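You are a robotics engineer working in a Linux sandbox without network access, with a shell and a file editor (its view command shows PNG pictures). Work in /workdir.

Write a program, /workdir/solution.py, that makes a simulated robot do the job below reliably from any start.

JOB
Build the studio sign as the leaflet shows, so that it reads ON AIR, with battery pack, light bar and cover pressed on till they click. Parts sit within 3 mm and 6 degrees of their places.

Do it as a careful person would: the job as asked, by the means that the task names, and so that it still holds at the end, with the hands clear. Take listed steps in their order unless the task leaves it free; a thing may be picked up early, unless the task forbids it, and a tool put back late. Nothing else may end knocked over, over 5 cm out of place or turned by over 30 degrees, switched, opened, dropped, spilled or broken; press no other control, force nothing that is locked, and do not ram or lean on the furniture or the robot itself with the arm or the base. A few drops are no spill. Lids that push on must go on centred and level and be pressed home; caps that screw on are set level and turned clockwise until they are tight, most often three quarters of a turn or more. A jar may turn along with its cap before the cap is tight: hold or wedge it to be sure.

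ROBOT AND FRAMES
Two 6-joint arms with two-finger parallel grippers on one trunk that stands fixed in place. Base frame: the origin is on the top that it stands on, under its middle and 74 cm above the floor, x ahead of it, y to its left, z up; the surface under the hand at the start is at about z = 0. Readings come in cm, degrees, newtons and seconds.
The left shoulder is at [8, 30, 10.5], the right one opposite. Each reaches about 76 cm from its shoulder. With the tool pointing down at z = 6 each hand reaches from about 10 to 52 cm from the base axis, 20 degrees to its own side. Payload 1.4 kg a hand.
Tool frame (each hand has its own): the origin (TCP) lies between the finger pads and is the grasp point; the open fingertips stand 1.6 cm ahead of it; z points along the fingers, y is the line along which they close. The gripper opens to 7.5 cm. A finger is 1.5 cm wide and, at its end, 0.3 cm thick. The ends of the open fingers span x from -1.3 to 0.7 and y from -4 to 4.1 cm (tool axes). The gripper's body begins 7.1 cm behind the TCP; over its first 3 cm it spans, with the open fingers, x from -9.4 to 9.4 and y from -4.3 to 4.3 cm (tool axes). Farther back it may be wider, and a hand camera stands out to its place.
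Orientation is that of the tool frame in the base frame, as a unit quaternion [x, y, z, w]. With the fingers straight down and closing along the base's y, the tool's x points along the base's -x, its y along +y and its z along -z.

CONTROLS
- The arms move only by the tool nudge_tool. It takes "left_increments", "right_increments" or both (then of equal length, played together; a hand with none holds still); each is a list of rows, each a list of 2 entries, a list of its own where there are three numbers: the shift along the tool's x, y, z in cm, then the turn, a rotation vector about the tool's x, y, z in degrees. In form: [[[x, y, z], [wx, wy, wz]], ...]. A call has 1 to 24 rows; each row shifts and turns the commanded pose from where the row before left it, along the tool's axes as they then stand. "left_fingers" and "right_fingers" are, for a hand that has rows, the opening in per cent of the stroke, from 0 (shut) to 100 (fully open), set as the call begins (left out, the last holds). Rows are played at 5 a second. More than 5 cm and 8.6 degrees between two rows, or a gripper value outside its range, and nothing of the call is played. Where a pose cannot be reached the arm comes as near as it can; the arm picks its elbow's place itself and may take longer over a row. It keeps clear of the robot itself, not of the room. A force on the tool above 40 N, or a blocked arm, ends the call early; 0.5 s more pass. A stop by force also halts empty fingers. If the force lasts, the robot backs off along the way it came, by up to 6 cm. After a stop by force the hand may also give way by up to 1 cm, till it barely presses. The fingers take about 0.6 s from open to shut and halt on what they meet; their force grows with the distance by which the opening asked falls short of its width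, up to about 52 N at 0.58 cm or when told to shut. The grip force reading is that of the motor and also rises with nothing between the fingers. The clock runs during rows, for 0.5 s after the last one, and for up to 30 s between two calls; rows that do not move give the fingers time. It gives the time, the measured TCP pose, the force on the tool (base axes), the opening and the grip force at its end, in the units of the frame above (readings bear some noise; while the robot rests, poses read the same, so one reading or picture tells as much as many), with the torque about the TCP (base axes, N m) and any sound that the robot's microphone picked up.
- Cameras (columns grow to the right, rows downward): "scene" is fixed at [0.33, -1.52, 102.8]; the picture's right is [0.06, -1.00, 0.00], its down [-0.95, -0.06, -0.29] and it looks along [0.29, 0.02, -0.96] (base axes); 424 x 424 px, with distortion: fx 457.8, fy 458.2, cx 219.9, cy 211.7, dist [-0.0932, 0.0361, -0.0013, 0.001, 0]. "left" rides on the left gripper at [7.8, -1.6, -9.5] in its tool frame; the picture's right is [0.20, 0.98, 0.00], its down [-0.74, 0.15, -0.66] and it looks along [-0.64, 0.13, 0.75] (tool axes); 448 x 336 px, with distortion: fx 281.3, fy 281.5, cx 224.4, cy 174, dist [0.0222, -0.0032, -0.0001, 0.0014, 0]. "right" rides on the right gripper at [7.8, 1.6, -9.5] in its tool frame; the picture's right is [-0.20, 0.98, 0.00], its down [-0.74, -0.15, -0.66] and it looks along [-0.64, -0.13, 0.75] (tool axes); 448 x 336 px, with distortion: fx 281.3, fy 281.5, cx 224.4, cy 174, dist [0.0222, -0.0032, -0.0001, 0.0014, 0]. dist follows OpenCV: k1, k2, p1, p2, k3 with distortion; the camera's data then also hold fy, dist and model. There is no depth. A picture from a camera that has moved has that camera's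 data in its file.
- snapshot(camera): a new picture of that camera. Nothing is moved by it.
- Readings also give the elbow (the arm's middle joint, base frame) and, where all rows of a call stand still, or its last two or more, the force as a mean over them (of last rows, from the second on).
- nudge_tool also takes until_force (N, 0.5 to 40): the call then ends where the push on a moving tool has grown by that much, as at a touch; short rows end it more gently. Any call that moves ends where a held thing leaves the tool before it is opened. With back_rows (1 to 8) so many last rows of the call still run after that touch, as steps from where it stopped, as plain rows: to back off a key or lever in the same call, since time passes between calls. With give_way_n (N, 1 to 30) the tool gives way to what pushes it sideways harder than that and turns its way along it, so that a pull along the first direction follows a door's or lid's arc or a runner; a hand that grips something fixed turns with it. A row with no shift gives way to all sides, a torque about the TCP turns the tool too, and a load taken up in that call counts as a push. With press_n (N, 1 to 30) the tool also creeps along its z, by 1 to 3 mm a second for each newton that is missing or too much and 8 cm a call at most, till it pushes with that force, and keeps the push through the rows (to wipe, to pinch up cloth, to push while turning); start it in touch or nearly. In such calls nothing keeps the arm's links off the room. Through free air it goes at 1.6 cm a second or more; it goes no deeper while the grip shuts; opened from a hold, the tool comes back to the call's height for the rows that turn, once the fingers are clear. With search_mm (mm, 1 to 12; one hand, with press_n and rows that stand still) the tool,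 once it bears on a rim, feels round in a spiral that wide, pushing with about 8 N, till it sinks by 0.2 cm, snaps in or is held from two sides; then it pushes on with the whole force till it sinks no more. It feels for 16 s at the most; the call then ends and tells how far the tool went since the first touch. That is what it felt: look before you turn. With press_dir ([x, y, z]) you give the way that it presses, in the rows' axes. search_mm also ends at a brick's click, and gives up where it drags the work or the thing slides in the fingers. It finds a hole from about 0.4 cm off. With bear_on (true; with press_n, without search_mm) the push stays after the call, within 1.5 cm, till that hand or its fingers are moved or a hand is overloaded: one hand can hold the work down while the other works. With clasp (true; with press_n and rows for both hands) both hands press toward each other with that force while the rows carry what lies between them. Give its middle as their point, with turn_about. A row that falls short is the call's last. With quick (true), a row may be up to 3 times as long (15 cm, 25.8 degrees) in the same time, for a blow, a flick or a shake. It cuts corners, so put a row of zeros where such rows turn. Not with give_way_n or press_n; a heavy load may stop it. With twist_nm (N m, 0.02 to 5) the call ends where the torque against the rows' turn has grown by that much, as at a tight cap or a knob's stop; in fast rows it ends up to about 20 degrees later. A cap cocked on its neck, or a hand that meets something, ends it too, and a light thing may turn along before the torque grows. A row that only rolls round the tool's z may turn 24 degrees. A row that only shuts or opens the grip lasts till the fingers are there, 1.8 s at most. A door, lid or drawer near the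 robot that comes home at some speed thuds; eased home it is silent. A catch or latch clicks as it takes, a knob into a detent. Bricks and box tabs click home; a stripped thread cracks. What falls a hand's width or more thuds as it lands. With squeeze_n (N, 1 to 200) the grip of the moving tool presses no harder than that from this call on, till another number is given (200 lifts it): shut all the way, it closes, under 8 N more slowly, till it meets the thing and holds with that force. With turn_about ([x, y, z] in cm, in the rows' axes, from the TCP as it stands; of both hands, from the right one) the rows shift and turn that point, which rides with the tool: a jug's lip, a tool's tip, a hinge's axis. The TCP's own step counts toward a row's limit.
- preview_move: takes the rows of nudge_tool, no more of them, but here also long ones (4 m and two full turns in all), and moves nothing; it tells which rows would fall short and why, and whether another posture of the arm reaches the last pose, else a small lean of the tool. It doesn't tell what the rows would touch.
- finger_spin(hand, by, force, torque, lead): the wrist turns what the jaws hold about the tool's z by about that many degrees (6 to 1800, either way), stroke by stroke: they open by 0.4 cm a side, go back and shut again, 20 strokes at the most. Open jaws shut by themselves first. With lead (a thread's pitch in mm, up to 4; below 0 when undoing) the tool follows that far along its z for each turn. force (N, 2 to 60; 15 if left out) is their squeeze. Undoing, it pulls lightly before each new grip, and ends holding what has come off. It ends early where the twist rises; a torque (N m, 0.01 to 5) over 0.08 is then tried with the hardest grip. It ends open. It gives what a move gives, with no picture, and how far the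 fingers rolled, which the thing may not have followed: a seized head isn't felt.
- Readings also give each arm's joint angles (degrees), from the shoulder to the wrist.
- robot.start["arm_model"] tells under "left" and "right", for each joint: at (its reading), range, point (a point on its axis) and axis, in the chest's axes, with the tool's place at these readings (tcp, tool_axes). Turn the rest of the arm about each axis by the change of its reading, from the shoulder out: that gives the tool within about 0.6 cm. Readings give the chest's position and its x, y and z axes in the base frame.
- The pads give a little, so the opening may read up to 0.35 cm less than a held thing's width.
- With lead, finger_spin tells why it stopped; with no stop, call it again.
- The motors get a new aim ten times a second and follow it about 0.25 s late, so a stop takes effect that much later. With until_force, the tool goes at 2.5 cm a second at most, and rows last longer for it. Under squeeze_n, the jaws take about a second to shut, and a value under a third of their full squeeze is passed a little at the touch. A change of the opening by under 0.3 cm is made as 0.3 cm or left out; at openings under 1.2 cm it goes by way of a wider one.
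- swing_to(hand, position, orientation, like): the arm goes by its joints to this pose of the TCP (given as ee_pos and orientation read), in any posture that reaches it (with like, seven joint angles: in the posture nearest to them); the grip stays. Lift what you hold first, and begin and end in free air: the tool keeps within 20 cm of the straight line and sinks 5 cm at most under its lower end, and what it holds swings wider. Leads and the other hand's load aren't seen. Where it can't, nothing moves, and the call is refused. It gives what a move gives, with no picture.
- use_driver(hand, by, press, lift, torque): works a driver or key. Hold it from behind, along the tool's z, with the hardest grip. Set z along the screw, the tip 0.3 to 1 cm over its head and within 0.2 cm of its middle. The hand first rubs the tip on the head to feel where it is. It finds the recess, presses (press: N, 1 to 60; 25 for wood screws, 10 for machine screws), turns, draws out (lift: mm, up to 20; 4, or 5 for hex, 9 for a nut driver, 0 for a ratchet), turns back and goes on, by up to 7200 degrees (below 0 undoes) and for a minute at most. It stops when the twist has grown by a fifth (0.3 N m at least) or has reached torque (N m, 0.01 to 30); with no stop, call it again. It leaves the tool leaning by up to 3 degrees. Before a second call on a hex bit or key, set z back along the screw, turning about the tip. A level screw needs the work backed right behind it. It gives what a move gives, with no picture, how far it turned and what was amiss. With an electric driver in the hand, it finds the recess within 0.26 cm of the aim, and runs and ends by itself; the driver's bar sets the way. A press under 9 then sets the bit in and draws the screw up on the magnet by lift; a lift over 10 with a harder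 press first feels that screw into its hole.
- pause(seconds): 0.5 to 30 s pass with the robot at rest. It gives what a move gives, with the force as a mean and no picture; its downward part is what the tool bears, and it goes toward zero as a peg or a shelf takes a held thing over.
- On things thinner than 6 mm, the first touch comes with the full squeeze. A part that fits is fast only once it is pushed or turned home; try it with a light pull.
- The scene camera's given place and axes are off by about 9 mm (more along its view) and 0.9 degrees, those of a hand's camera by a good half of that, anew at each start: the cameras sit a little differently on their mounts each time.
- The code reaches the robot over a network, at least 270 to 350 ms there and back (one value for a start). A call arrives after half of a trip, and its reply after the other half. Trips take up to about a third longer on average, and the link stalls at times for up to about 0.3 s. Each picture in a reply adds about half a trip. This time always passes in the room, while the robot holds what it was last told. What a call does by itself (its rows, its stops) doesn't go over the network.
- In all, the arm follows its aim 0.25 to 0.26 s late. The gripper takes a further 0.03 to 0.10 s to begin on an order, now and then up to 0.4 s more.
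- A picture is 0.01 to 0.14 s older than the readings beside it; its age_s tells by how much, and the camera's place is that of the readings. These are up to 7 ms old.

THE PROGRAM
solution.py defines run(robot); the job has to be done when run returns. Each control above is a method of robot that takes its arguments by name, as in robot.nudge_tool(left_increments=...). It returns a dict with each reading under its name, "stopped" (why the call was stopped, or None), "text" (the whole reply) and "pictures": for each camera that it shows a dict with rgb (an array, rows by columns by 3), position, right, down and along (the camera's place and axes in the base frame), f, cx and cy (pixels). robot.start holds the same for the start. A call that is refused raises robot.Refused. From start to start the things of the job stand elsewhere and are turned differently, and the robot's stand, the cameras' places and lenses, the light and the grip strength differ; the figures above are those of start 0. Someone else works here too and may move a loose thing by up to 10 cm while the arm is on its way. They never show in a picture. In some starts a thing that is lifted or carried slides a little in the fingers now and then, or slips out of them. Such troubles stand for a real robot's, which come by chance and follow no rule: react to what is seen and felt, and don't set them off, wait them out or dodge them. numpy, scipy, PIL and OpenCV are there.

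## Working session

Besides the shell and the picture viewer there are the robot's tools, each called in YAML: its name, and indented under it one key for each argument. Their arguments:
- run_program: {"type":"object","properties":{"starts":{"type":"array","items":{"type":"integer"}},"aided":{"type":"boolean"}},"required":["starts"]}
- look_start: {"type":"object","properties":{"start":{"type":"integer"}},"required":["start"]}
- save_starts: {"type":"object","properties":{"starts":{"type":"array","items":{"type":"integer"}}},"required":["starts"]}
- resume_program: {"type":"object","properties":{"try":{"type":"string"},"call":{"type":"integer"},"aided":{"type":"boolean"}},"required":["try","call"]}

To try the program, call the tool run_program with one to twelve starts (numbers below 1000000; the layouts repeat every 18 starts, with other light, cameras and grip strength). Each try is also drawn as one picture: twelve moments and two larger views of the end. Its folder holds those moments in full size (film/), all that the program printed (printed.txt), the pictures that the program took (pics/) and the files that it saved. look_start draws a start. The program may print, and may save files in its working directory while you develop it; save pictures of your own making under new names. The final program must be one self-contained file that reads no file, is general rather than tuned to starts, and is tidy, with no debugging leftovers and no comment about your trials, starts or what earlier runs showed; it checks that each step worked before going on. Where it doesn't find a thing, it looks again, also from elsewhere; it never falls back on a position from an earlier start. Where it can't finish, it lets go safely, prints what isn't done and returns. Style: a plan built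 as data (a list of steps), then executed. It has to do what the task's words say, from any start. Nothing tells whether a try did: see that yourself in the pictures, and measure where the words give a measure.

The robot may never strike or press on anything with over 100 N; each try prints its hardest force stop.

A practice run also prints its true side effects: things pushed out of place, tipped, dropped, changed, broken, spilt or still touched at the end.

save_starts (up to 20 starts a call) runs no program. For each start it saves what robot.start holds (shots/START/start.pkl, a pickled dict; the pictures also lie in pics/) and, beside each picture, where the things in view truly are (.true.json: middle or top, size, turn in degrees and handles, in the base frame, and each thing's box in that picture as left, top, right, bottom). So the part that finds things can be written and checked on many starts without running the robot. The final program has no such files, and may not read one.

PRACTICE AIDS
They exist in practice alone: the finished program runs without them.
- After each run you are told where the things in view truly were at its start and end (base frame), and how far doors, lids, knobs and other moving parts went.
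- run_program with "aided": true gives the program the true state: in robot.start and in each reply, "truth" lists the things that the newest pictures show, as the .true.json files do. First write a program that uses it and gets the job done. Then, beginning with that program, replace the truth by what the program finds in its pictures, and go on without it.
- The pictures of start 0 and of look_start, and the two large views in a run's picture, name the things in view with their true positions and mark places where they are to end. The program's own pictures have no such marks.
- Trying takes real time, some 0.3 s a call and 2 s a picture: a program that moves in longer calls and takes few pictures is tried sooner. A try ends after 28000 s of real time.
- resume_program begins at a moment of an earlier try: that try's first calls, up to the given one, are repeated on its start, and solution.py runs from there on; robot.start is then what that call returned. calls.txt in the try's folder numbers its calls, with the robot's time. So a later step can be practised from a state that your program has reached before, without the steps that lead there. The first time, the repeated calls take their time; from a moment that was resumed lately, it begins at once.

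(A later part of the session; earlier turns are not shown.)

```bash
cd /workdir; cat src/a_kin.py src/b_shapes.py src/c_models.py
```

```text
import copy
import math

import cv2
import numpy as np
from scipy import ndimage
from scipy.spatial.distance import cdist
from scipy.spatial.transform import Rotation

# ---------------------------------------------------------------- geometry (cm, degrees)

X, Y, Z = np.eye(3)


def unit(v):
    v = np.asarray(v, float)
    return v / np.linalg.norm(v)


def rot(axis, degrees):
    return cv2.Rodrigues(unit(axis) * math.radians(degrees))[0]


def rotvec(R):
    """Rotation vector of a matrix, in degrees."""
    return np.degrees(Rotation.from_matrix(R).as_rotvec())


def from_rotvec(w):
    return cv2.Rodrigues(np.radians(np.asarray(w, float)))[0]


def pose(R=None, p=(0, 0, 0)):
    T = np.eye(4)
    if R is not None:
        T[:3, :3] = R
    T[:3, 3] = p
    return T


def shift(x, y=None, z=None):
    return pose(None, x if y is None else (x, y, z))


def inv(T):
    return pose(T[:3, :3].T, -T[:3, :3].T @ T[:3, 3])


def apply(T, points):
    return np.asarray(points, float) @ T[:3, :3].T + T[:3, 3]


def turn_at(R, point):
    return pose(R, point - R @ point)


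def twist(step, pivot):
    """The motion (base frame) that shifts by step[:3] and turns by step[3:] about pivot."""
    return shift(step[:3]) @ turn_at(from_rotvec(step[3:]), np.asarray(pivot, float))


def untwist(motion, pivot):
    return np.append(apply(motion, pivot) - pivot, rotvec(motion[:3, :3]))


def gap(A, B):
    """Distance and angle between two poses."""
    c = (np.trace(A[:3, :3].T @ B[:3, :3]) - 1) / 2
    return np.linalg.norm(A[:3, 3] - B[:3, 3]), math.degrees(math.acos(min(1, max(-1, c))))


def blend(A, B, s):
    return pose(A[:3, :3] @ from_rotvec(s * rotvec(A[:3, :3].T @ B[:3, :3])), A[:3, 3] + s * (B[:3, 3] - A[:3, 3]))


def lattice(*axes):
    return np.stack(np.meshgrid(*axes, indexing="ij"), -1).reshape(-1, len(axes))


def tool_axes(along, closing):
    """Tool orientation from the direction of the fingers and the line along which they close."""
    z = unit(along)
    y = unit(closing - z * np.dot(closing, z))
    return np.column_stack([np.cross(y, z), y, z])


# ---------------------------------------------------------------- arm kinematics

DOWN = np.diag([-1.0, 1.0, -1.0])
SIDE = {"left": 1, "right": -1}
FOOT_X, FOOT_Y, SHOULDER_OUT, SHOULDER_Z = 6.0, 30.0, 2.0, 10.5
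UPPER_ARM, FOREARM, FOREARM_BEND = 26.4, math.hypot(24.5, 6.0), math.atan2(6.0, 24.5)
WRIST_LINK, WRIST_TO_TCP = 7.4, np.array([4.4, 0.0, 16.63])
JOINT_LOW = np.array([-100, -55, 32, -80, 12, -118.0])
JOINT_HIGH = np.array([125, 100, 150, 88, 168, 118.0])


def spins(axis, radians):
    """Rotation matrices about one of the axes 0, 1, 2."""
    R = np.zeros(np.shape(radians) + (3, 3))
    i, j = (axis + 1) % 3, (axis + 2) % 3
    R[..., axis, axis] = 1
    R[..., i, i] = R[..., j, j] = np.cos(radians)
    R[..., j, i] = np.sin(radians)
    R[..., i, j] = -R[..., j, i]
    return R


def forward(side, q):
    """TCP poses for rows of six joint angles, and the chain: shoulder, elbow, wrist pitch, wrist, wrist motor."""
    s = SIDE[side]
    q = np.radians(np.moveaxis(np.asarray(q, float), -1, 0))
    Rz = spins(2, -s * q[0])
    shoulder = np.array([FOOT_X, s * FOOT_Y, SHOULDER_Z]) + SHOULDER_OUT * Rz[..., 0]
    elbow = shoulder + UPPER_ARM * (Rz @ spins(1, q[1]))[..., 2]
    pitch = elbow + FOREARM * (Rz @ spins(1, q[1] + q[2] - np.pi / 2 - FOREARM_BEND))[..., 0]
    Rp = Rz @ spins(1, q[1] + q[2] + q[3] - np.pi)
    wrist = pitch - WRIST_LINK * Rp[..., 2]
    T = np.zeros(q[0].shape + (4, 4))
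    T[..., :3, :3] = Rp @ spins(0, s * (q[4] - np.pi / 2)) @ spins(2, s * q[5]) @ DOWN
    T[..., :3, 3] = wrist + T[..., :3, :3] @ WRIST_TO_TCP
    T[..., 3, 3] = 1
    return T, np.stack([shoulder, elbow, pitch, wrist, wrist + 5 * Rp[..., 0]], -2)


def inverse(side, T):
    """Elbow-up joint angles for TCP poses; NaN where the arm is too short."""
    s = SIDE[side]
    R = T[..., :3, :3]
    w = T[..., :3, 3] - R @ WRIST_TO_TCP - (FOOT_X, s * FOOT_Y, SHOULDER_Z)
    heading = np.arctan2(w[..., 1], w[..., 0])
    M = spins(2, -heading) @ R @ DOWN
    pitch = np.arctan2(M[..., 0, 2], M[..., 2, 2])
    r = np.hypot(w[..., 0], w[..., 1]) + WRIST_LINK * np.sin(pitch) - SHOULDER_OUT
    h = w[..., 2] + WRIST_LINK * np.cos(pitch)
    cosine = (r * r + h * h - UPPER_ARM ** 2 - FOREARM ** 2) / (2 * UPPER_ARM * FOREARM)
    bend = np.arccos(np.where(np.abs(cosine) < 1, cosine, np.nan))
    lift = np.arctan2(r, h) - np.arctan2(FOREARM * np.sin(bend), UPPER_ARM + FOREARM * cosine)
    elbow = bend + FOREARM_BEND
    return np.degrees(np.stack([-s * heading, lift, elbow, pitch + np.pi - lift - elbow,
                                np.pi / 2 - s * np.arcsin(np.clip(M[..., 1, 2], -1, 1)),
                                s * np.arctan2(M[..., 1, 0], M[..., 1, 1])], -1))


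def wrist_radius(q):
    """How far out from the first joint's axis the wrist is."""
    lift, forearm, pitch = np.radians(np.moveaxis(np.cumsum(q[..., 1:4], -1), -1, 0))
    return SHOULDER_OUT + UPPER_ARM * np.sin(lift) + FOREARM * np.sin(forearm - FOREARM_BEND) + WRIST_LINK * np.sin(pitch)


def leeway(q):
    """Degrees left to the nearest limit of the postures that are used; negative beyond."""
    return np.nan_to_num(np.minimum(np.minimum(q - JOINT_LOW, JOINT_HIGH - q).min(-1), 3 * (wrist_radius(q) - 9)), nan=-99)


def joint_jacobian(side, q):
    """Shift and turn of the TCP for one degree of each joint."""
    T = forward(side, np.vstack([q, q + 0.01 * np.eye(6)]))[0]
    return np.column_stack([untwist(A @ inv(T[0]), T[0, :3, 3]) for A in T[1:]]) / 0.01


# ---------------------------------------------------------------- solid models

def rect(x0, x1, y0, y1):
    return [(x0, y0), (x1, y0), (x1, y1), (x0, y1)]


def centred(x, y, wide, deep):
    return rect(x - wide / 2, x + wide / 2, y - deep / 2, y + deep / 2)


def oval(x, y, rx, ry, start=0, stop=360, n=16):
    angles = np.radians(np.linspace(start, stop, n, endpoint=abs(stop - start) < 360))
    return list(zip(x + rx * np.cos(angles), y + ry * np.sin(angles)))


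class Prism:
    """An outline (first ring) with holes (further rings), drawn out along its own z."""

    def __init__(self, rings, z0, z1, frame=None, rims=(0, 1), uprights=True):
        self.z = (z0, z1)
        self.frame = np.eye(4) if frame is None else frame
        self.rims, self.uprights = rims, uprights
        self.rings = []
        for i, ring in enumerate(rings):
            ring = np.array(ring, float)
            anticlockwise = cv2.contourArea(ring.astype(np.float32), True) > 0
            self.rings.append(ring if anticlockwise == (i == 0) else ring[::-1])
        self.a = np.vstack(self.rings)
        self.e = np.vstack([np.roll(r, -1, 0) - r for r in self.rings])
        self.low = np.append(self.a.min(0), z0)
        self.high = np.append(self.a.max(0), z1)

    def edges(self):
        """Every edge as start, end and the normals of the two faces that meet there."""
        found = []
        for ring in self.rings:
            after = np.roll(ring, -1, 0)
            normals = [unit((b[1] - a[1], a[0] - b[0], 0)) for a, b in zip(ring, after)]
            for i, (a, b) in enumerate(zip(ring, after)):
                found += [((*a, self.z[k]), (*b, self.z[k]), normals[i], Z * (2 * k - 1)) for k in self.rims]
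                if self.uprights:
                    found.append(((*a, self.z[0]), (*a, self.z[1]), normals[i], normals[i - 1]))
        found = np.array(found, float).reshape(-1, 4, 3) @ self.frame[:3, :3].T
        found[:, :2] += self.frame[:3, 3]
        return found

    def cuts(self, starts, ends):
        """Which of the segments (body frame) pass through the solid."""
        back = inv(self.frame)
        p = apply(back, starts)
        d = apply(back, ends) - p
        d = np.where(np.abs(d) < 1e-9, 1e-9, d)
        ta, tb = (self.low - p) / d, (self.high - p) / d
        t0 = np.maximum(np.minimum(ta, tb).max(1), 0)
        t1 = np.minimum(np.maximum(ta, tb).min(1), 1)
        hit = t0 < t1
        if hit.any():
            p, d, t0, t1 = p[hit, :2, None], d[hit, :2, None], t0[hit, None], t1[hit, None]
            wx, wy = self.a[:, 0] - p[:, 0], self.a[:, 1] - p[:, 1]
            det = d[:, 0] * self.e[:, 1] - d[:, 1] * self.e[:, 0] + 1e-15
            t = (wx * self.e[:, 1] - wy * self.e[:, 0]) / det
            s = (wx * d[:, 1] - wy * d[:, 0]) / det
            crossed = (s >= 0) & (s < 1)
            inside = (crossed & (t < t0 + 1e-6)).sum(1) % 2 == 1
            hit[hit] = inside | (crossed & (t >= t0 + 1e-6) & (t < t1 - 1e-6)).any(1)
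        return hit


def block(x0, x1, y0, y1, z0, z1, **options):
    return Prism([rect(x0, x1, y0, y1)], z0, z1, **options)


class Shape:
    """A rigid thing made of prisms, with points sampled along its edges."""

    def __init__(self, prisms, step, marks=(), counts=None):
        self.prisms = prisms
        edges = np.vstack([p.edges() for p in list(prisms) + list(marks)])
        span = edges[:, 1] - edges[:, 0]
        length = np.linalg.norm(span, axis=1)
        self.counts = np.maximum(1, np.round(length / step)).astype(int) if counts is None else counts
        which = np.repeat(np.arange(len(edges)), self.counts)
        along = np.concatenate([(np.arange(n) + 0.5) / n for n in self.counts])
        self.points = edges[which, 0] + along[:, None] * span[which]
        self.tangents = (span / length[:, None])[which]
        self.face_a, self.face_b = edges[which, 2], edges[which, 3]
        self.sharp = (self.face_a * self.face_b).sum(1) < 0.8
        self.edge = which
        self.low, self.high = edges[:, :2].min((0, 1)), edges[:, :2].max((0, 1))
        self.corners = np.array([(x, y, z) for x in (self.low[0], self.high[0])
                                 for y in (self.low[1], self.high[1]) for z in (self.low[2], self.high[2])])

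    def cuts(self, starts, ends):
        hit = np.zeros(len(starts), bool)
        for prism in self.prisms:
            hit |= prism.cuts(starts, ends)
        return hit

    def hides(self, T, points, eye):
        """Which of the points (base frame) this shape, standing at T, hides from the eye."""
        back = inv(T)
        points, eye = apply(back, points), apply(back, eye)
        ray = eye - points
        starts = points + 0.06 * ray / np.linalg.norm(ray, axis=1, keepdims=True)
        return self.cuts(starts, np.broadcast_to(eye, starts.shape))


# ---------------------------------------------------------------- the work board (its middle is the origin of the site)

BOARD_HALF, BOARD_TOP = (14.5, 35.0), 0.6
PLINTH_X, PLINTH_HALF, PLINTH_TOP, SLOT_FLOOR = -6.35, (5.15, 13.0), 3.2, 2.2
LETTER_X, PANEL_X, BAR_X, BATTERY_X = -10.125, -8.32, -6.715, -3.425
LETTER_Y = {"O": 8.7, "N": 4.9, "A": -1.1, "I": -4.9, "R": -8.7}
POST_TOP, PIN_Y, PIN_TOP = 10.82, 12.12, 11.62
SOCKETS, SOCKET_TOP = ((-8.5, 22), (-8.5, 31), (0, 22), (0, 31), (8.5, 26.5)), 1.49


def site_shape():
    rim = centred(PLINTH_X, 0, 2 * PLINTH_HALF[0], 2 * PLINTH_HALF[1])
    slots = [centred(LETTER_X, y, 1.29, 3.39) for y in LETTER_Y.values()]
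    slots += [centred(PANEL_X, 0, 0.52, 22.85), centred(BAR_X, 0, 1.52, 20.13), centred(BATTERY_X, 0, 3.33, 2.73)]
    prisms = [Prism([rim] + slots, SLOT_FLOOR, PLINTH_TOP), Prism([rim], BOARD_TOP, SLOT_FLOOR, rims=()),
              Prism([centred(0, 0, 2 * BOARD_HALF[0], 2 * BOARD_HALF[1])], 0, BOARD_TOP)]
    for s in (-1, 1):
        prisms.append(Prism([centred(PANEL_X, s * 12.11, 1.52, 1.38)], PLINTH_TOP, POST_TOP))
        prisms += [Prism([centred(PANEL_X + dx, s * 11.12, 0.5, 0.6)], PLINTH_TOP, POST_TOP) for dx in (-0.51, 0.51)]
        prisms.append(Prism([oval(PANEL_X, s * PIN_Y, 0.34, 0.34, n=12)], POST_TOP, PIN_TOP, rims=(1,)))
    prisms += [Prism([centred(x, y, 2.42, 4.62), centred(x, y, 1.38, 3.48)], BOARD_TOP, SOCKET_TOP) for x, y in SOCKETS]
    return Shape(prisms, 0.6)


SITE = site_shape()


# ---------------------------------------------------------------- the parts (origin: middle of the underside; x: length)

UPRIGHT, HALF_TURN = pose(rot(X, 90)), pose(rot(Z, 180))
FINGERTIP = np.array([-0.15, 0, 1.6])


class Grasp:
    """A way to hold a part: the tool's pose in the part's frame, the width between the pads and a cost."""

    def __init__(self, tip, along, closing, width, cost):
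        self.T = pose(tool_axes(along, closing), tip) @ shift(-FINGERTIP)
        self.width, self.cost = width, cost

    def between_pads(self, hold):
        """The nearest pose of the part in the tool frame that the shut pads allow."""
        return inv(self.T @ twist(untwist(inv(hold @ self.T), FINGERTIP) * (1, 0, 1, 0, 1, 0), FINGERTIP))


def fan(middle, depth, along, closing, width, cost, tilts=range(-45, 46, 15)):
    """Grasps that lean about their closing line, the fingertips reaching depth beyond middle."""
    found = []
    for sign in (-1, 1):
        for tilt in tilts:
            leaning = rot(sign * closing, tilt) @ along
            tip = np.array(middle, float) + depth * leaning - 0.6 * abs(math.sin(math.radians(tilt))) * along * (depth == 0)
            found.append(Grasp(tip, leaning, sign * closing, width, cost + ((tilt + 10) / 50) ** 2))
    return found


class Part:
    """A part of the sign: its model, how it may be held, where it belongs and where it is."""

    def __init__(self, name, shape, seat, entry, grasps, reversible=True, clicks=False):
        self.name, self.shape, self.grasps, self.clicks = name, shape, grasps, clicks
        self.long, self.on_pins = shape.high[0] > 5, entry == PIN_TOP
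        self.seats = [pose(rot(Z, turn), seat) for turn in (-90, 90)[:1 + reversible]]
        self.depth = entry - seat[2]
        self.tall = self.depth > 2
        self.middle = (shape.low + shape.high) / 2
        self.boxes = [box(shape.low, shape.high)]
        self.balls = shell_balls(shape)
        self.pose, self.last_pose, self.seated = None, None, False

    def lose(self, last_pose):
        self.pose, self.last_pose = None, last_pose


def squarish(rx, low, high, power, n):
    c, s = np.array(oval(0, 0, 1, 1, n=n)).T
    return list(zip(rx * np.sign(c) * np.abs(c) ** power, (low + high + (high - low) * np.sign(s) * np.abs(s) ** power) / 2))


def serif(height, side):
    return oval(0.72 * side, height, 0.36, 0.36, -90 * side, 180 - 90 * side, 5)


GLYPHS = {
    "O": [squarish(1.62, 1.05, 5.77, 0.74, 28), squarish(0.87, 1.76, 5.04, 0.68, 20)],
    "N": [[(-1.63, 1.15), (-0.87, 1.15), (-0.87, 4.34), (0.79, 1.15), (1.63, 1.15), (1.63, 5.77), (0.87, 5.77),
           (0.87, 2.6), (-0.78, 5.77), (-1.63, 5.77)]],
    "A": [[(-1.63, 1.15), (-0.85, 1.15), (-0.61, 2.04), (0.61, 2.04), (0.85, 1.15), (1.63, 1.15), (0.39, 5.77),
           (-0.39, 5.77)], [(-0.39, 2.82), (0.39, 2.82), (0, 4.39)]],
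    "I": [serif(1.5, 1) + [(0.38, 1.86), (0.38, 5.04)] + serif(5.4, 1)
          + serif(5.4, -1) + [(-0.38, 5.04), (-0.38, 1.86)] + serif(1.5, -1)],
    "R": [[(-1.63, 1.15), (-0.88, 1.15), (-0.88, 2.91), (-0.22, 2.91), (0.79, 1.15), (1.65, 1.15), (0.6, 2.99)]
          + oval(0.16, 4.34, 1.36, 1.43, -54, 90, 9) + [(-1.63, 5.77)],
          [(-0.88, 3.67)] + oval(0.09, 4.36, 0.68, 0.69, -90, 90, 7) + [(-0.88, 5.05)]]}
GLYPH_WAISTS = {"O": (3.4, 3.25), "N": (3.4, 3.25), "R": (4.2, 3.2), "I": (5.0, 2.15)}


def letter(name):
    shape = Shape([Prism(GLYPHS[name], -0.56, 0.56, UPRIGHT), block(-1.65, 1.65, -0.6, 0.6, 0, 1.15)], 0.25)
    grasps = fan((0, 0, 4.5), 1.4, -Z, Y, 1.15, 0, range(-60, 61, 15))
    for s in (-1, 1):
        grasps += fan((0, 0.35 * s, 0.6), 0, s * Y, X, 3.3, 0.5)
        grasps += fan((-1.1 * (name == "N"), 0.35 * s, 2.9), 0, s * Y, Z, 5.8, 4, (-30, -15, 0, 15, 30))
    if name in GLYPH_WAISTS:
        height, width = GLYPH_WAISTS[name]
        grasps += fan((0, 0, height), 0.8, -Z, X, width, 2, range(-60, 61, 15))
        for s in (-1, 1):
            grasps += fan((0, 0.35 * s, height), 0, s * Y, X, width, 2, (-30, -15, 0, 15, 30))
    else:
        grasps += fan((0, 0, 0.25), 0, -Z, X, 3.3, 3)
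    return Part("letter " + name, shape, (LETTER_X, LETTER_Y[name], SLOT_FLOOR), PLINTH_TOP, grasps, name not in "NR")


def mark(ring, z):
    return Prism([ring], z - 0.01, z, rims=(1,), uprights=False)


def battery_pack():
    shape = Shape([block(-1.3, 1.3, -1.6, 1.6, 0.25, 2.8), block(-1.1, 1.1, -1.4, 1.4, 0, 0.25, rims=(0,), uprights=False)],
                  0.25, [block(-1.3, 1.3, -1.6, 1.6, 0, 1.75, rims=(1,), uprights=False)])
    axes = ((X, 2.6), (Y, 3.2), (Z, 2.8))
    grasps = [grasp for along, _ in axes for s in (-1, 1) for closing, width in axes if closing is not along
              for grasp in fan((0, 0, 1.55), 0, s * along, closing, width, 0, range(-60, 61, 15))]
    return Part("battery pack", shape, (BATTERY_X, 0, SLOT_FLOOR), PLINTH_TOP, grasps, clicks=True)


def light_bar():
    shape = Shape([block(-10, 10, -0.7, 0.7, 0, 2.2)], 0.4,
                  [mark(centred(x, 0, 0.55, 0.55), 2.2) for x in np.arange(-8.8, 9, 1.6)])
    grasps = []
    for x in (-6, -3, 0, 3, 6):
        grasps += fan((x, 0, 1.3), 0, -Z, Y, 1.4, abs(x) / 2) + fan((x, 0, 1.1), 0, Z, Y, 1.4, abs(x) / 2, (-30, 0, 30))
        for s in (-1, 1):
            grasps += fan((x, 0.45 * s, 1.1), 0, s * Y, Z, 2.2, abs(x) / 6)
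    return Part("light bar", shape, (BAR_X, 0, SLOT_FLOOR), PLINTH_TOP, grasps, clicks=True)


def red_panel():
    grasps = [grasp for x in (-6, -3, 0, 3, 6) for grasp in fan((x, 0, 6.2), 0, -Z, Y, 0.4, abs(x) / 3, range(-60, 61, 15))]
    return Part("red panel", Shape([block(-11.35, 11.35, -0.2, 0.2, 0, 8.5)], 0.4), (PANEL_X, 0, SLOT_FLOOR), POST_TOP, grasps)


def sign_cover():
    shape = Shape([block(-13, 13, -2.7, 2.7, 0, 0.9)], 0.4, [mark(oval(s * PIN_Y, 0, 0.42, 0.42, n=10), 0.9) for s in (-1, 1)])
    grasps = [grasp for x in (-6, -3, 0, 3, 6) for z, cost in ((-0.35, 0), (0.2, 2))
              for grasp in fan((x, 0, z), 0, -Z, Y, 5.4, cost + abs(x) / 2)]
    return Part("cover", shape, (PANEL_X, 0, POST_TOP), PIN_TOP, grasps, clicks=True)
```

```bash
cd /workdir; cat src/d_view.py src/e_hand.py src/f_space.py
```

```text
# ---------------------------------------------------------------- pictures

HEADINGS = 12


class View:
    """An undistorted picture with the pose of its camera (x right, y down, z along)."""

    def __init__(self, picture):
        self.f = float(picture["f"])
        self.centre = np.array([picture["cx"], picture["cy"]], float)
        lens = np.array([[self.f, 0, picture["cx"]], [0, picture.get("fy", self.f), picture["cy"]], [0, 0, 1]])
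        ideal = np.array([[self.f, 0, picture["cx"]], [0, self.f, picture["cy"]], [0, 0, 1]])
        rgb = np.asarray(picture["rgb"], np.float32)
        self.size = rgb.shape[1::-1]
        maps = cv2.initUndistortRectifyMap(lens, np.array(picture.get("dist", [0] * 5), float), None, ideal,
                                           self.size, cv2.CV_32FC1)
        self.rgb = cv2.GaussianBlur(cv2.remap(rgb, *maps, cv2.INTER_CUBIC, borderMode=cv2.BORDER_REPLICATE), (0, 0), 0.6)
        self.rgb = np.maximum(self.rgb, 0)
        tone = 25 * np.log(self.rgb + 40)
        grey = tone.mean(2, keepdims=True)
        self.tone = grey + 2 * cv2.GaussianBlur(tone - grey, (0, 0), 0.5)
        self.frame = (maps[0] > 2) & (maps[0] < self.size[0] - 3) & (maps[1] > 2) & (maps[1] < self.size[1] - 3)
        self.frame[[0, 1, -2, -1]] = False
        self.frame[:, [0, 1, -2, -1]] = False
        self.free = self.frame
        u, _, v = np.linalg.svd(np.column_stack([picture["right"], picture["down"], picture["along"]]))
        self.T = pose(u @ v, picture["position"])
        self.ridge_maps = {}

    def project(self, points):
        local = (np.asarray(points, float) - self.T[:3, 3]) @ self.T[:3, :3]
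        depth = local[..., 2:]
        return np.where(depth > 1, self.centre + self.f * local[..., :2] / np.maximum(depth, 1), -1e4)

    def rays(self, pixels):
        flat = (np.asarray(pixels, float) - self.centre) / self.f
        return np.concatenate([flat, np.ones_like(flat[..., :1])], -1) @ self.T[:3, :3].T

    def at_height(self, pixels, z):
        rays = self.rays(pixels)
        return self.T[:3, 3] + rays * ((z - self.T[2, 3]) / np.minimum(rays[..., 2:], -1e-3))

    def lookup(self, image, pixels):
        """Nearest pixels of an image; its border stands for all that lies outside."""
        u = np.clip(np.rint(pixels[..., 0]), 0, self.size[0] - 1).astype(np.intp)
        v = np.clip(np.rint(pixels[..., 1]), 0, self.size[1] - 1).astype(np.intp)
        return image[v, u]

    def sees(self, points):
        return self.lookup(self.free, self.project(points))

    def ridges(self, spread):
        """For each of HEADINGS normals, how near every pixel lies to an edge with that normal (0 to 1)."""
        if spread not in self.ridge_maps:
            gx = cv2.Sobel(self.tone, cv2.CV_32F, 1, 0, scale=1 / 8)
            gy = cv2.Sobel(self.tone, cv2.CV_32F, 0, 1, scale=1 / 8)
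            xx, xy, yy = [cv2.GaussianBlur((a * b).sum(2), (0, 0), 0.6) for a, b in ((gx, gx), (gx, gy), (gy, gy))]
            strength = np.sqrt(np.hypot(xx - yy, 2 * xy))
            angle = 0.5 * np.arctan2(2 * xy, xx - yy)
            u, v = np.meshgrid(*[np.arange(n, dtype=np.float32) for n in self.size])
            crest = self.free & (strength > 0.7)
            for s in (-1, 1):
                crest &= strength >= cv2.remap(strength, u + s * np.cos(angle), v + s * np.sin(angle), cv2.INTER_LINEAR)
            weight = crest * np.minimum(1, strength / 2.5)
            maps = []
            for k in range(HEADINGS):
                off = np.abs((angle - k * np.pi / HEADINGS + np.pi / 2) % np.pi - np.pi / 2)
                layer = (weight * np.clip(1.8 - off / 0.25, 0, 1)).astype(np.float32)
                maps.append(np.minimum(1, cv2.GaussianBlur(layer, (0, 0), spread) * 2.5 * spread))
            self.ridge_maps[spread] = np.array(maps)
        return self.ridge_maps[spread]

    def steps(self, pixels, normals, reach):
        """The colour steps along each normal, at every half pixel within reach: exact offset and strength (0 for none)."""
        offsets = np.arange(-reach - 1.5, reach + 1.51, 0.5)
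        line = pixels[:, None] + offsets[:, None] * normals[:, None]
        sideways = (normals[:, ::-1] * (1, -1))[:, None]
        profile = sum(cv2.remap(self.tone, (line + k * sideways).astype(np.float32), None, cv2.INTER_LINEAR,
                                borderMode=cv2.BORDER_REPLICATE) for k in (-1, 0, 1)) / 3
        slope = np.linalg.norm(profile[:, 4:] + profile[:, 3:-1] - profile[:, 1:-3] - profile[:, :-4], axis=2) / 3
        before, middle, after = slope[:, :-2], slope[:, 1:-1], slope[:, 2:]
        crest = (middle >= before) & (middle > after) & (middle > 0.55) & self.lookup(self.free, line[:, 3:-3])
        fine = 0.25 * (before - after) / np.minimum(before - 2 * middle + after, -1e-6)
        return offsets[3:-3] + np.clip(fine, -0.3, 0.3), crest * middle


def likeliest_steps(offsets, strengths, expected, reach):
    """For each expected offset, the likeliest step of every line: its offset and how far to trust it."""
    order = np.argsort(-strengths, axis=1)[:, :8]
    offsets, strengths = [np.take_along_axis(a, order, 1) for a in (offsets, strengths)]
    near = np.exp(-0.5 * ((offsets[:, None] - np.reshape(expected, (-1, 1))) / (0.6 * reach)) ** 2)
    best = (near * (strengths / (strengths + 2))[:, None]).argmax(2)
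    return np.take_along_axis(offsets, best, 1), np.minimum(1, np.take_along_axis(strengths, best, 1) / 2.5)


def agreement(miss, trust):
    return trust * np.exp(-0.5 * (miss / 0.8) ** 2)


def visible_edges(view, shape, T, others=()):
    """Indices of the shape's edge samples that the view shows; others are (shape, pose) pairs that may hide them."""
    eye = view.T[:3, 3]
    ray = apply(inv(T), eye) - shape.points
    ray /= np.linalg.norm(ray, axis=1, keepdims=True)
    a, b = (ray * shape.face_a).sum(1), (ray * shape.face_b).sum(1)
    keep = np.where(shape.sharp, np.maximum(a, b) > 0.02, a * b <= 0) & (np.abs((ray * shape.tangents).sum(1)) < 0.97)
    points = apply(T, shape.points)
    index = np.flatnonzero(keep & view.sees(points))
    for other, place in [(shape, T), *others]:
        if len(index):
            index = index[~other.hides(place, points[index], eye)]
    return index


def outline(view, points, tangents):
    """Pixels of edge points and the edges' normals in the picture."""
    pixels = view.project(points)
    along = view.project(points + 0.02 * tangents) - pixels
    along /= np.linalg.norm(along, axis=-1, keepdims=True) + 1e-12
    return pixels, along[..., ::-1] * (1, -1)


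def pixel_jacobian(view, points, normals, pivot):
    """How far edge points move along their normals (pixels) for a shift (cm) and a turn (degrees) about pivot."""
    local = (points - view.T[:3, 3]) @ view.T[:3, :3]
    slope = np.column_stack([normals, -(normals * local[:, :2]).sum(1) / local[:, 2]]) * (view.f / local[:, 2:])
    slope = slope @ view.T[:3, :3].T
    return np.hstack([slope, np.radians(np.cross(points - pivot, slope))])


def edge_evidence(view, points, tangents, reach, pivot):
    """Normal equations for moving the edges onto the picture's steps, and which samples lie on one already."""
    if len(points) == 0:
        return np.zeros((6, 6)), np.zeros(6), np.zeros(0)
    pixels, normals = outline(view, points, tangents)
    miss, trust = [a[:, 0] for a in likeliest_steps(*view.steps(pixels, normals, reach), 0, reach)]
    weight = trust / (1 + (miss / (0.3 * reach)) ** 2) ** 2
    J = pixel_jacobian(view, points, normals, pivot)
    return J.T @ (J * weight[:, None]), J.T @ (weight * miss), agreement(miss, trust)


def edge_samples(views, shape, T, others=(), motion=np.eye(4)):
    """For each view, the points and tangents of the edges (shape at T) that it shows once the shape has made the motion."""
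    found = []
    for view in views:
        index = visible_edges(view, shape, motion @ T, others)
        found.append((view, apply(T, shape.points[index]), shape.tangents[index] @ T[:3, :3].T))
    return found


def moved(samples, motion):
    return [(view, apply(motion, points), tangents @ motion[:3, :3].T) for view, points, tangents in samples]


def fit_motion(samples, pivot, covariance, reaches, motion=np.eye(4)):
    """The likeliest motion that lays edge samples on their pictures' steps, its normal equations and each sample's fit."""
    prior = np.linalg.inv(covariance)
    for reach in reaches:
        evidence = [edge_evidence(*sample, reach, pivot) for sample in moved(samples, motion)]
        H, g = sum(e[0] for e in evidence), sum(e[1] for e in evidence)
        so_far = untwist(motion, pivot)
        motion = twist(np.linalg.solve(H + prior, g - prior @ so_far), pivot) @ motion
    return motion, H, g + H @ so_far, np.concatenate([e[2] for e in evidence])


def twists(steps, pivot):
    """The motions of many steps at once."""
    motions = np.tile(np.eye(4), (len(steps), 1, 1))
    motions[:, :3, :3] = Rotation.from_rotvec(steps[:, 3:], degrees=True).as_matrix()
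    motions[:, :3, 3] = steps[:, :3] + pivot - motions[:, :3, :3] @ pivot
    return motions


def ridge_score(view, points, tangents, motions, spread):
    """Mean edge response of the points under each of many small motions."""
    _, normals = outline(view, points, tangents)
    heading = np.rint(np.arctan2(normals[:, 1], normals[:, 0]) / np.pi * HEADINGS).astype(np.intp) % HEADINGS
    points = np.vstack([points.T, np.ones(len(points))]).astype(np.float32)
    scores = []
    for some in np.array_split(motions, 1 + len(motions) // 2000):
        local = (inv(view.T) @ some)[:, :3].astype(np.float32) @ points
        scale = view.f / np.maximum(local[:, 2], 1)
        u = np.clip(local[:, 0] * scale + float(view.centre[0] + 0.5), 0, view.size[0] - 1).astype(np.intp)
        v = np.clip(local[:, 1] * scale + float(view.centre[1] + 0.5), 0, view.size[1] - 1).astype(np.intp)
        scores.append(view.ridges(spread)[heading, v, u].mean(1))
    return np.concatenate(scores)


def likely_motions(samples, pivot, covariance, pixels):
    """Searches the motions that the covariance allows, up to about so many pixels; gives the best few and the grid's step."""
    samples = [(view, p[::1 + len(p) // 250], t[::1 + len(p) // 250]) for view, p, t in samples if len(p)]
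    root = np.linalg.cholesky(covariance)
    J = np.vstack([pixel_jacobian(view, p, outline(view, p, t)[1], pivot) for view, p, t in samples]) @ root
    _, sigma, axes = np.linalg.svd(J / math.sqrt(len(J)), full_matrices=False)
    sigma = np.maximum(sigma, 1e-9)
    reach = np.minimum(3.4 * sigma, pixels)
    step = 1.5
    while np.prod(2 * (reach // step) + 1) > 160000:
        step *= 1.1
    grid = lattice(*[np.arange(-(r // step), r // step + 1) for r in reach])
    grid = grid[np.linalg.norm(grid * step / reach, axis=1) <= 1]
    motions = twists((grid * step / sigma) @ axes @ root.T, pivot)
    score = sum(len(p) * ridge_score(view, p, t, motions, round(step)) for view, p, t in samples) / len(J)
    score -= 0.003 * ((grid * step / sigma) ** 2).sum(1)
    best = []
    while len(best) < 4 + step and score.max() > -1:
        best.append(motions[score.argmax()])
        score[np.abs(grid - grid[score.argmax()]).max(1) <= 1] = -1
    return best, step


def slid_motions(samples, motion, covariance):
    """Long edges fit anywhere along themselves: gives the motions slid along them that suit the other edges best."""
    tangents = np.vstack([t for _, _, t in samples])
    found = []
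    for along in np.linalg.eigh(tangents.T @ tangents)[1].T[1:]:
        across = moved([(view, p[keep], t[keep]) for view, p, t in samples
                        for keep in [np.abs(t @ along) < 0.8] if keep.any()], motion)
        along = motion[:3, :3] @ along
        reach = min(4.0, 4 * math.sqrt(along @ covariance[:3, :3] @ along))
        slides = np.array([shift(s * along) for s in np.arange(-reach, reach, 0.04)])
        if across and reach > 0.15:
            score = sum(len(p) * ridge_score(view, p, t, slides, 1) for view, p, t in across)
            if np.linalg.norm(slides[score.argmax(), :3, 3]) > 0.1:
                found.append(slides[score.argmax()] @ motion)
    return found


def polished_motion(samples, pivot, covariance, motion, count=300, reach=12):
    """Neighbouring edges offer many fits a pixel or two apart: runs a crowd of linear fits and gives the best."""
    lines = [(view, p, *outline(view, p, t)) for view, p, t in moved(samples, motion) if len(p)]
    J = np.vstack([pixel_jacobian(view, p, normals, pivot) for view, p, _, normals in lines])
    steps = [np.vstack(a) for a in zip(*[view.steps(pixels, normals, reach) for view, _, pixels, normals in lines])]
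    offsets, trusts = [a.astype(np.float32).ravel() for a in likeliest_steps(*steps, np.arange(-reach, reach + 0.1, 0.5), 2)]
    middles = np.arange(len(J)) * (4 * reach + 1) + 2 * reach
    prior, so_far = np.linalg.inv(covariance), untwist(motion, pivot)
    crowd = np.vstack([np.random.default_rng(len(J)).multivariate_normal(
        np.zeros(6), np.linalg.inv(prior / 2 + J.T @ J / len(J) / pixels ** 2), count // 3) for pixels in (0.4, 0.8, 1.4)])
    J, outer = J.astype(np.float32), (J[:, :, None] * J[:, None]).reshape(-1, 36).astype(np.float32)
    for scale in (1.6, 1.3, 1.0, 0.8, 0.7, 0.7, None):
        slid = crowd.astype(np.float32) @ J.T
        index = middles + np.clip(np.rint(2 * slid), -2 * reach, 2 * reach).astype(np.intp)
        miss, trust, pull = offsets[index] - slid, trusts[index], (crowd + so_far) @ prior
        if scale:
            weight = trust / (1 + (miss / scale) ** 2) ** 2
            crowd += np.linalg.solve((weight @ outer).reshape(-1, 6, 6) + prior, ((weight * miss) @ J - pull)[..., None])[..., 0]
    return twist(crowd[(agreement(miss, trust).sum(1) - 0.5 * (pull * (crowd + so_far)).sum(1)).argmax()], pivot) @ motion


def match_edges(sampler, pivot, covariance):
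    """The motion that best lays a model on its pictures, and the samples with their fit (0 to 1).

    The sampler gives the edges that show after a motion. A coarse search is followed by finer ones round its result.
    """
    prior = np.linalg.inv(covariance)

    def merit(fit):
        step = untwist(fit[0], pivot)
        return fit[3].sum() - 0.5 * step @ prior @ step

    def fitted(starts, reaches):
        return [fit_motion(samples, pivot, covariance, reaches, start) for start in starts]

    motion, samples, coarse = np.eye(4), sampler(np.eye(4)), True
    for pixels in (200, 12, 12, 12, 12):
        if sum(len(points) for _, points, _ in samples) < 12:
            return motion, samples, np.zeros(1)
        best = stay = fitted([motion], (2, 2))[0]
        if coarse:
            starts, step = likely_motions(moved(samples, motion), pivot, covariance, pixels)
            best = max([best] + fitted([start @ motion for start in starts],
                                       [r for r in (8, 8, 6, 6, 4, 4) if r <= 2.7 * step] + [3, 2, 2]), key=merit)
            coarse = step > 2.5
        best = max([best] + fitted(slid_motions(samples, best[0], covariance), (3, 3, 2, 2)), key=merit)
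        best = max([best] + fitted([polished_motion(samples, pivot, covariance, best[0])], (2, 2)), key=merit)
        motion, samples = best[0], sampler(best[0])
        if merit(best) - merit(stay) < 0.01 * len(best[3]) and not coarse:
            break
    motion, _, _, fit = fitted([motion], (2, 2))[0]
    return motion, samples, fit if len(fit) >= 12 else np.zeros(1)


def cover(view, hulls, grow):
    """The pixels covered by convex bodies, each given by its corners."""
    mask = np.zeros(view.size[::-1], np.uint8)
    for hull in hulls:
        hull = np.asarray(hull, float)
        depth = (hull - view.T[:3, 3]) @ view.T[:3, 2] - 1.1
        cuts = [a + (b - a) * da / (da - db) for a, da in zip(hull, depth) for b, db in zip(hull, depth) if da > 0 > db]
        if depth.max() > 0:
            pixels = view.project(np.vstack([hull[depth > 0], *cuts]))
            corners = cv2.convexHull(np.rint(np.clip(pixels, -3e4, 3e4) * 8).astype(np.int32))
            cv2.fillConvexPoly(mask, corners, 1, shift=3)
    return cv2.dilate(mask, cv2.getStructuringElement(cv2.MORPH_ELLIPSE, (2 * grow + 1,) * 2)) > 0


# ---------------------------------------------------------------- the gripper as its own camera sees it

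STROKE = 7.5
FINGER = {"tip out": (0.53, 0.26, 1.67), "tip in": (0.48, 0.0, 1.62), "tip far": (-0.78, -0.03, 1.5),
          "knee": (0.54, 0.75, -1.09), "flank": (0.545, 1.62, -3.17), "shoulder": (0.54, 2.1, -4.29),
          "root in": (0.66, 0.35, -6.05), "root far": (-7.49, 0.37, -6.05),
          "heel": (0.54, 2.5, -5.3), "root out": (0.66, 2.65, -6.2)}
FINGER_HULLS = (("tip out", "tip in", "tip far", "knee", "root in", "root far"),
                ("knee", "flank", "shoulder", "heel", "root out", "root in", "root far"))


def nominal_mount(side):
    s = SIDE[side]
    u, _, v = np.linalg.svd([[0.2029 * s, -0.7387, -0.6428], [0.9792, 0.153 * s, 0.1332 * s], [0, -0.6564, 0.7544]])
    return pose(u @ v, (7.79, -1.61 * s, -9.49))


def finger_point(name, sign, opening):
    x, y, z = FINGER[name]
    return np.array([x, sign * (y + opening / 2), z])


def finger_outline(mount, opening):
    """Points and tangents (tool frame) on the silhouette of both fingers."""
    points, tangents = [], []
    for sign in (-1, 1):
        lines = [("tip out", "knee", 7, 1), ("knee", "flank", 7, 1), ("flank", "shoulder", 7, 1),
                 ("tip out", "tip in", 2, 1)]
        beyond = sign * mount[1, 3] - opening / 2
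        if beyond < -0.6:
            lines += [("tip in", "tip far", 3, 1), ("tip far", "root far", 14, 0.62)]
        if beyond > 0.5:
            lines += [("tip in", "root in", 12, 0.82)]
        for a, b, n, share in lines:
            a, b = finger_point(a, sign, opening), finger_point(b, sign, opening)
            points += [a + (b - a) * share * (i + 1) / (n + 1) for i in range(n)]
            tangents += [unit(b - a)] * n
    return np.array(points), np.array(tangents)


def finger_hulls(opening):
    return [[finger_point(name, sign, opening) for name in names] for sign in (-1, 1) for names in FINGER_HULLS]


def gripper_mask(view, mount, opening):
    """The pixels that the camera's own gripper covers."""
    hulls = finger_hulls(opening)
    hulls += [lattice((front, -6), span, (-6.05, -8.5))
              for front, span in ((0.66, (opening / 2 - 3.6, opening / 2 + 2.6)), (-1.2, (-opening / 2 - 2.7, 4)))]
    return cover(view, [apply(view.T @ inv(mount), hull) for hull in hulls], 3)


def fit_mount(side, shots):
    """The camera's true pose in the tool frame, from (view, opening) pairs that show the fingers, and its merit."""
    mount = nominal_mount(side)
    for view, _ in shots:
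        view.T = mount
    samples = [(view, *finger_outline(mount, opening)) for view, opening in shots]
    motion, _, fit = match_edges(lambda _: samples, mount[:3, 3], 0.5 ** 2 * np.eye(6))
    return inv(motion) @ mount, fit.mean()


# ---------------------------------------------------------------- free space

def finger_balls():
    """Balls (x, y from the pad outward, z, radius) that fill one finger."""
    balls = []
    for z in (1.45, 1.0, 0.5, -0.1, -0.8, -1.6, -2.5, -3.6, -4.9):
        inner = np.interp(z, (-6.05, 1.62), (0.36, 0))
        r = (np.interp(z, (-6.2, -4.29, -1.09, 1.67), (2.75, 2.1, 0.75, 0.26)) - inner) / 2
        near, far = 0.58 - r, np.interp(z, (-6.05, 1.5), (-7.9, -0.8)) + r
        balls += [(x, inner + r, z, r) for x in np.linspace(far, near, math.ceil((near - far) / (0.35 + r)) + 1)]
    return np.array(balls)


FINGER_BALLS = finger_balls()
BODY_BALLS = np.array([(x, y, -7.9, 1.8) for x in (-7.7, -5.3, -2.9, -0.6) for y in (-2.7, 0, 2.7)]
                      + [(-4.4, 0, z, 3.9) for z in (-11, -14, -17)] + [(x, 0, -12, 1.7) for x in (0.5, 3, 5.5)])


def gripper_balls(mount, opening):
    outward = FINGER_BALLS + (0, opening / 2, 0, 0)
    camera = np.append(mount[:3, 3] - mount[:3, 2], 2.6)
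    return np.vstack([outward, outward * (1, -1, 1, 1), BODY_BALLS, camera])


def gripper_boxes(T, mount, opening):
    return [box((-9.9, -5, -9.6), (1.4, 5, -5.8), T), box((-8.2, -3.8, -19), (-0.6, 3.8, -9), T),
            box((-1, -1.7, -13.7), (7.2, 1.7, -10.3), T), box((-2.4, -2.4, -3.6), (2.4, 2.4, 1.2), T @ mount)] + [
        box((far, -wide, z - 2.6), (0.6, wide, z), T) for z, far, wide in
        ((1.7, -3.2, opening / 2 + 0.75), (-0.9, -5.6, opening / 2 + 1.8), (-3.5, -8, opening / 2 + 2.7))]


def link_boxes(chain):
    across = np.cross(Z, chain[2] - chain[0] + 1e-6)
    return [box((-r, -r, -r), (r, r, np.linalg.norm(b - a) + r), pose(tool_axes(b - a, across), a))
            for a, b, r in zip([chain[0] * (1, 1, 0), *chain], chain, (5, 4.5, 5, 4, 3.5))]


def link_balls(chain):
    """Balls along the upper arm, the forearm and the wrist, for chains as forward gives them."""
    shoulder, elbow, pitch, wrist, motor = np.moveaxis(chain, -2, 0)
    centres = [shoulder + s * (elbow - shoulder) for s in (0.25, 0.5, 0.75)]
    centres += [elbow + s * (pitch - elbow) for s in (0, 0.2, 0.4, 0.6, 0.8)] + [pitch, wrist, motor]
    return np.stack(centres, -2), np.array([5, 5, 5, 6, 6, 5.5, 5, 5, 5, 4.5, 4.2])


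def shell_balls(shape):
    """Small balls all over a shape's bounding box."""
    r = min(0.45, (shape.high - shape.low).min() / 2)
    axes = [np.linspace(a + r, b - r, math.ceil((b - a - 2 * r) / 1.1) + 1) for a, b in zip(shape.low, shape.high)]
    centres = lattice(*axes)
    return np.column_stack([centres, np.full(len(centres), r)])


def box(low, high, T=None):
    """An obstacle: its centre's pose and its half sizes."""
    low, high = np.array(low, float), np.array(high, float)
    return (np.eye(4) if T is None else T) @ shift((low + high) / 2), (high - low) / 2


def clearance(centres, radii, boxes, enough=4.0, table=0.0):
    """For each set of balls (n, k, 3), the least gap to the table and the boxes, up to enough."""
    n, k = centres.shape[:2]
    flat = centres.reshape(-1, 3).astype(np.float32)
    radii = np.tile(radii, n).astype(np.float32)
    bottom = flat[:, 2] - radii
    gaps = np.minimum(bottom - table, enough)
    slack = radii + enough
    for T, half in boxes:
        extent = np.abs(T[:3, :3]) @ half
        near = np.flatnonzero(bottom < T[2, 3] + extent[2] + enough)
        for axis in (1, 0):
            near = near[np.abs(flat[near, axis] - T[axis, 3]) < extent[axis] + slack[near]]
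        if len(near):
            beyond = np.abs((flat[near] - T[:3, 3]) @ T[:3, :3]) - half
            distance = np.linalg.norm(np.maximum(beyond, 0), axis=1) + np.minimum(beyond.max(1), 0)
            gaps[near] = np.minimum(gaps[near], distance - radii[near])
    return gaps.reshape(n, k).min(1)


def ball_gap(a, b):
    """The least gap between two sets of balls (rows of x, y, z, radius)."""
    return (cdist(a[:, :3], b[:, :3]) - a[:, 3:] - b[:, 3]).min()


def carried(T, balls):
    return np.column_stack([apply(T, balls[:, :3]), balls[:, 3]])


def screened(boxes, points, eye):
    """Which of the points the boxes hide from the eye."""
    hidden = np.zeros(len(points), bool)
    for T, half in boxes:
        start = (points - T[:3, 3]) @ T[:3, :3]
        ray = (eye - points) @ T[:3, :3] + 1e-9
        a, b = (-half - start) / ray, (half - start) / ray
        hidden |= np.maximum(np.minimum(a, b).max(1), 0) < np.minimum(np.maximum(a, b).min(1), 1)
    return hidden


JOINT_LEVER = np.array([0.7, 0.7, 0.6, 0.45, 0.35, 0.25])


def joint_line(a, b, step=1.0):
    """Postures from a to b, so close that nothing on the arm moves much more than step between them."""
    n = max(1, math.ceil(np.linalg.norm((b - a) * JOINT_LEVER) / step))
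    return a + np.linspace(0, 1, n + 1)[1:, None] * (b - a)


def find_path(start, goal, is_free, rounds=600):
    """Corners of a free path in joint space (two trees grown toward each other), or None."""
    def passable(a, b):
        line = joint_line(a, b)
        return is_free(line[::-5]).all() and is_free(line).all()

    if passable(start, goal):
        return [start, goal]
    chance = np.random.default_rng(1)
    trees = [([start], [-1]), ([goal], [-1])]

    def grow(tree, aim):
        nodes, parents = tree
        nearest = int(np.linalg.norm((np.array(nodes) - aim) * JOINT_LEVER, axis=1).argmin())
        line = joint_line(nodes[nearest], aim)
        free = is_free(line)
        reached = len(line) if free.all() else int(free.argmin()) - 1
        if reached <= 0:
            return False
        nodes.append(line[reached - 1])
        parents.append(nearest)
        return free.all()

    def branch(tree):
        nodes, parents = tree
        i, found = len(nodes) - 1, []
        while i >= 0:
            found.append(nodes[i])
            i = parents[i]
        return found

    for k in range(rounds):
        spread = min(1.0, 0.3 + k / 40)
        aim = start + chance.random() * (goal - start) + spread * (chance.normal(size=6) * (20, 15, 20, 20, 20, 30)
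                                                                   - (0, 15, 25, 10, 0, 0))
        first, second = trees[k % 2], trees[1 - k % 2]
        grow(first, np.clip(aim, JOINT_LOW + 3, JOINT_HIGH - 3))
        if grow(second, first[0][-1]):
            path = branch(trees[0])[::-1] + branch(trees[1])[1:]
            short = [path[0]]
            i = 0
            while i < len(path) - 1:
                i = next((j for j in range(len(path) - 1, i + 1, -1) if passable(path[i], path[j])), i + 1)
                short.append(path[i])
            return short
    return None
```

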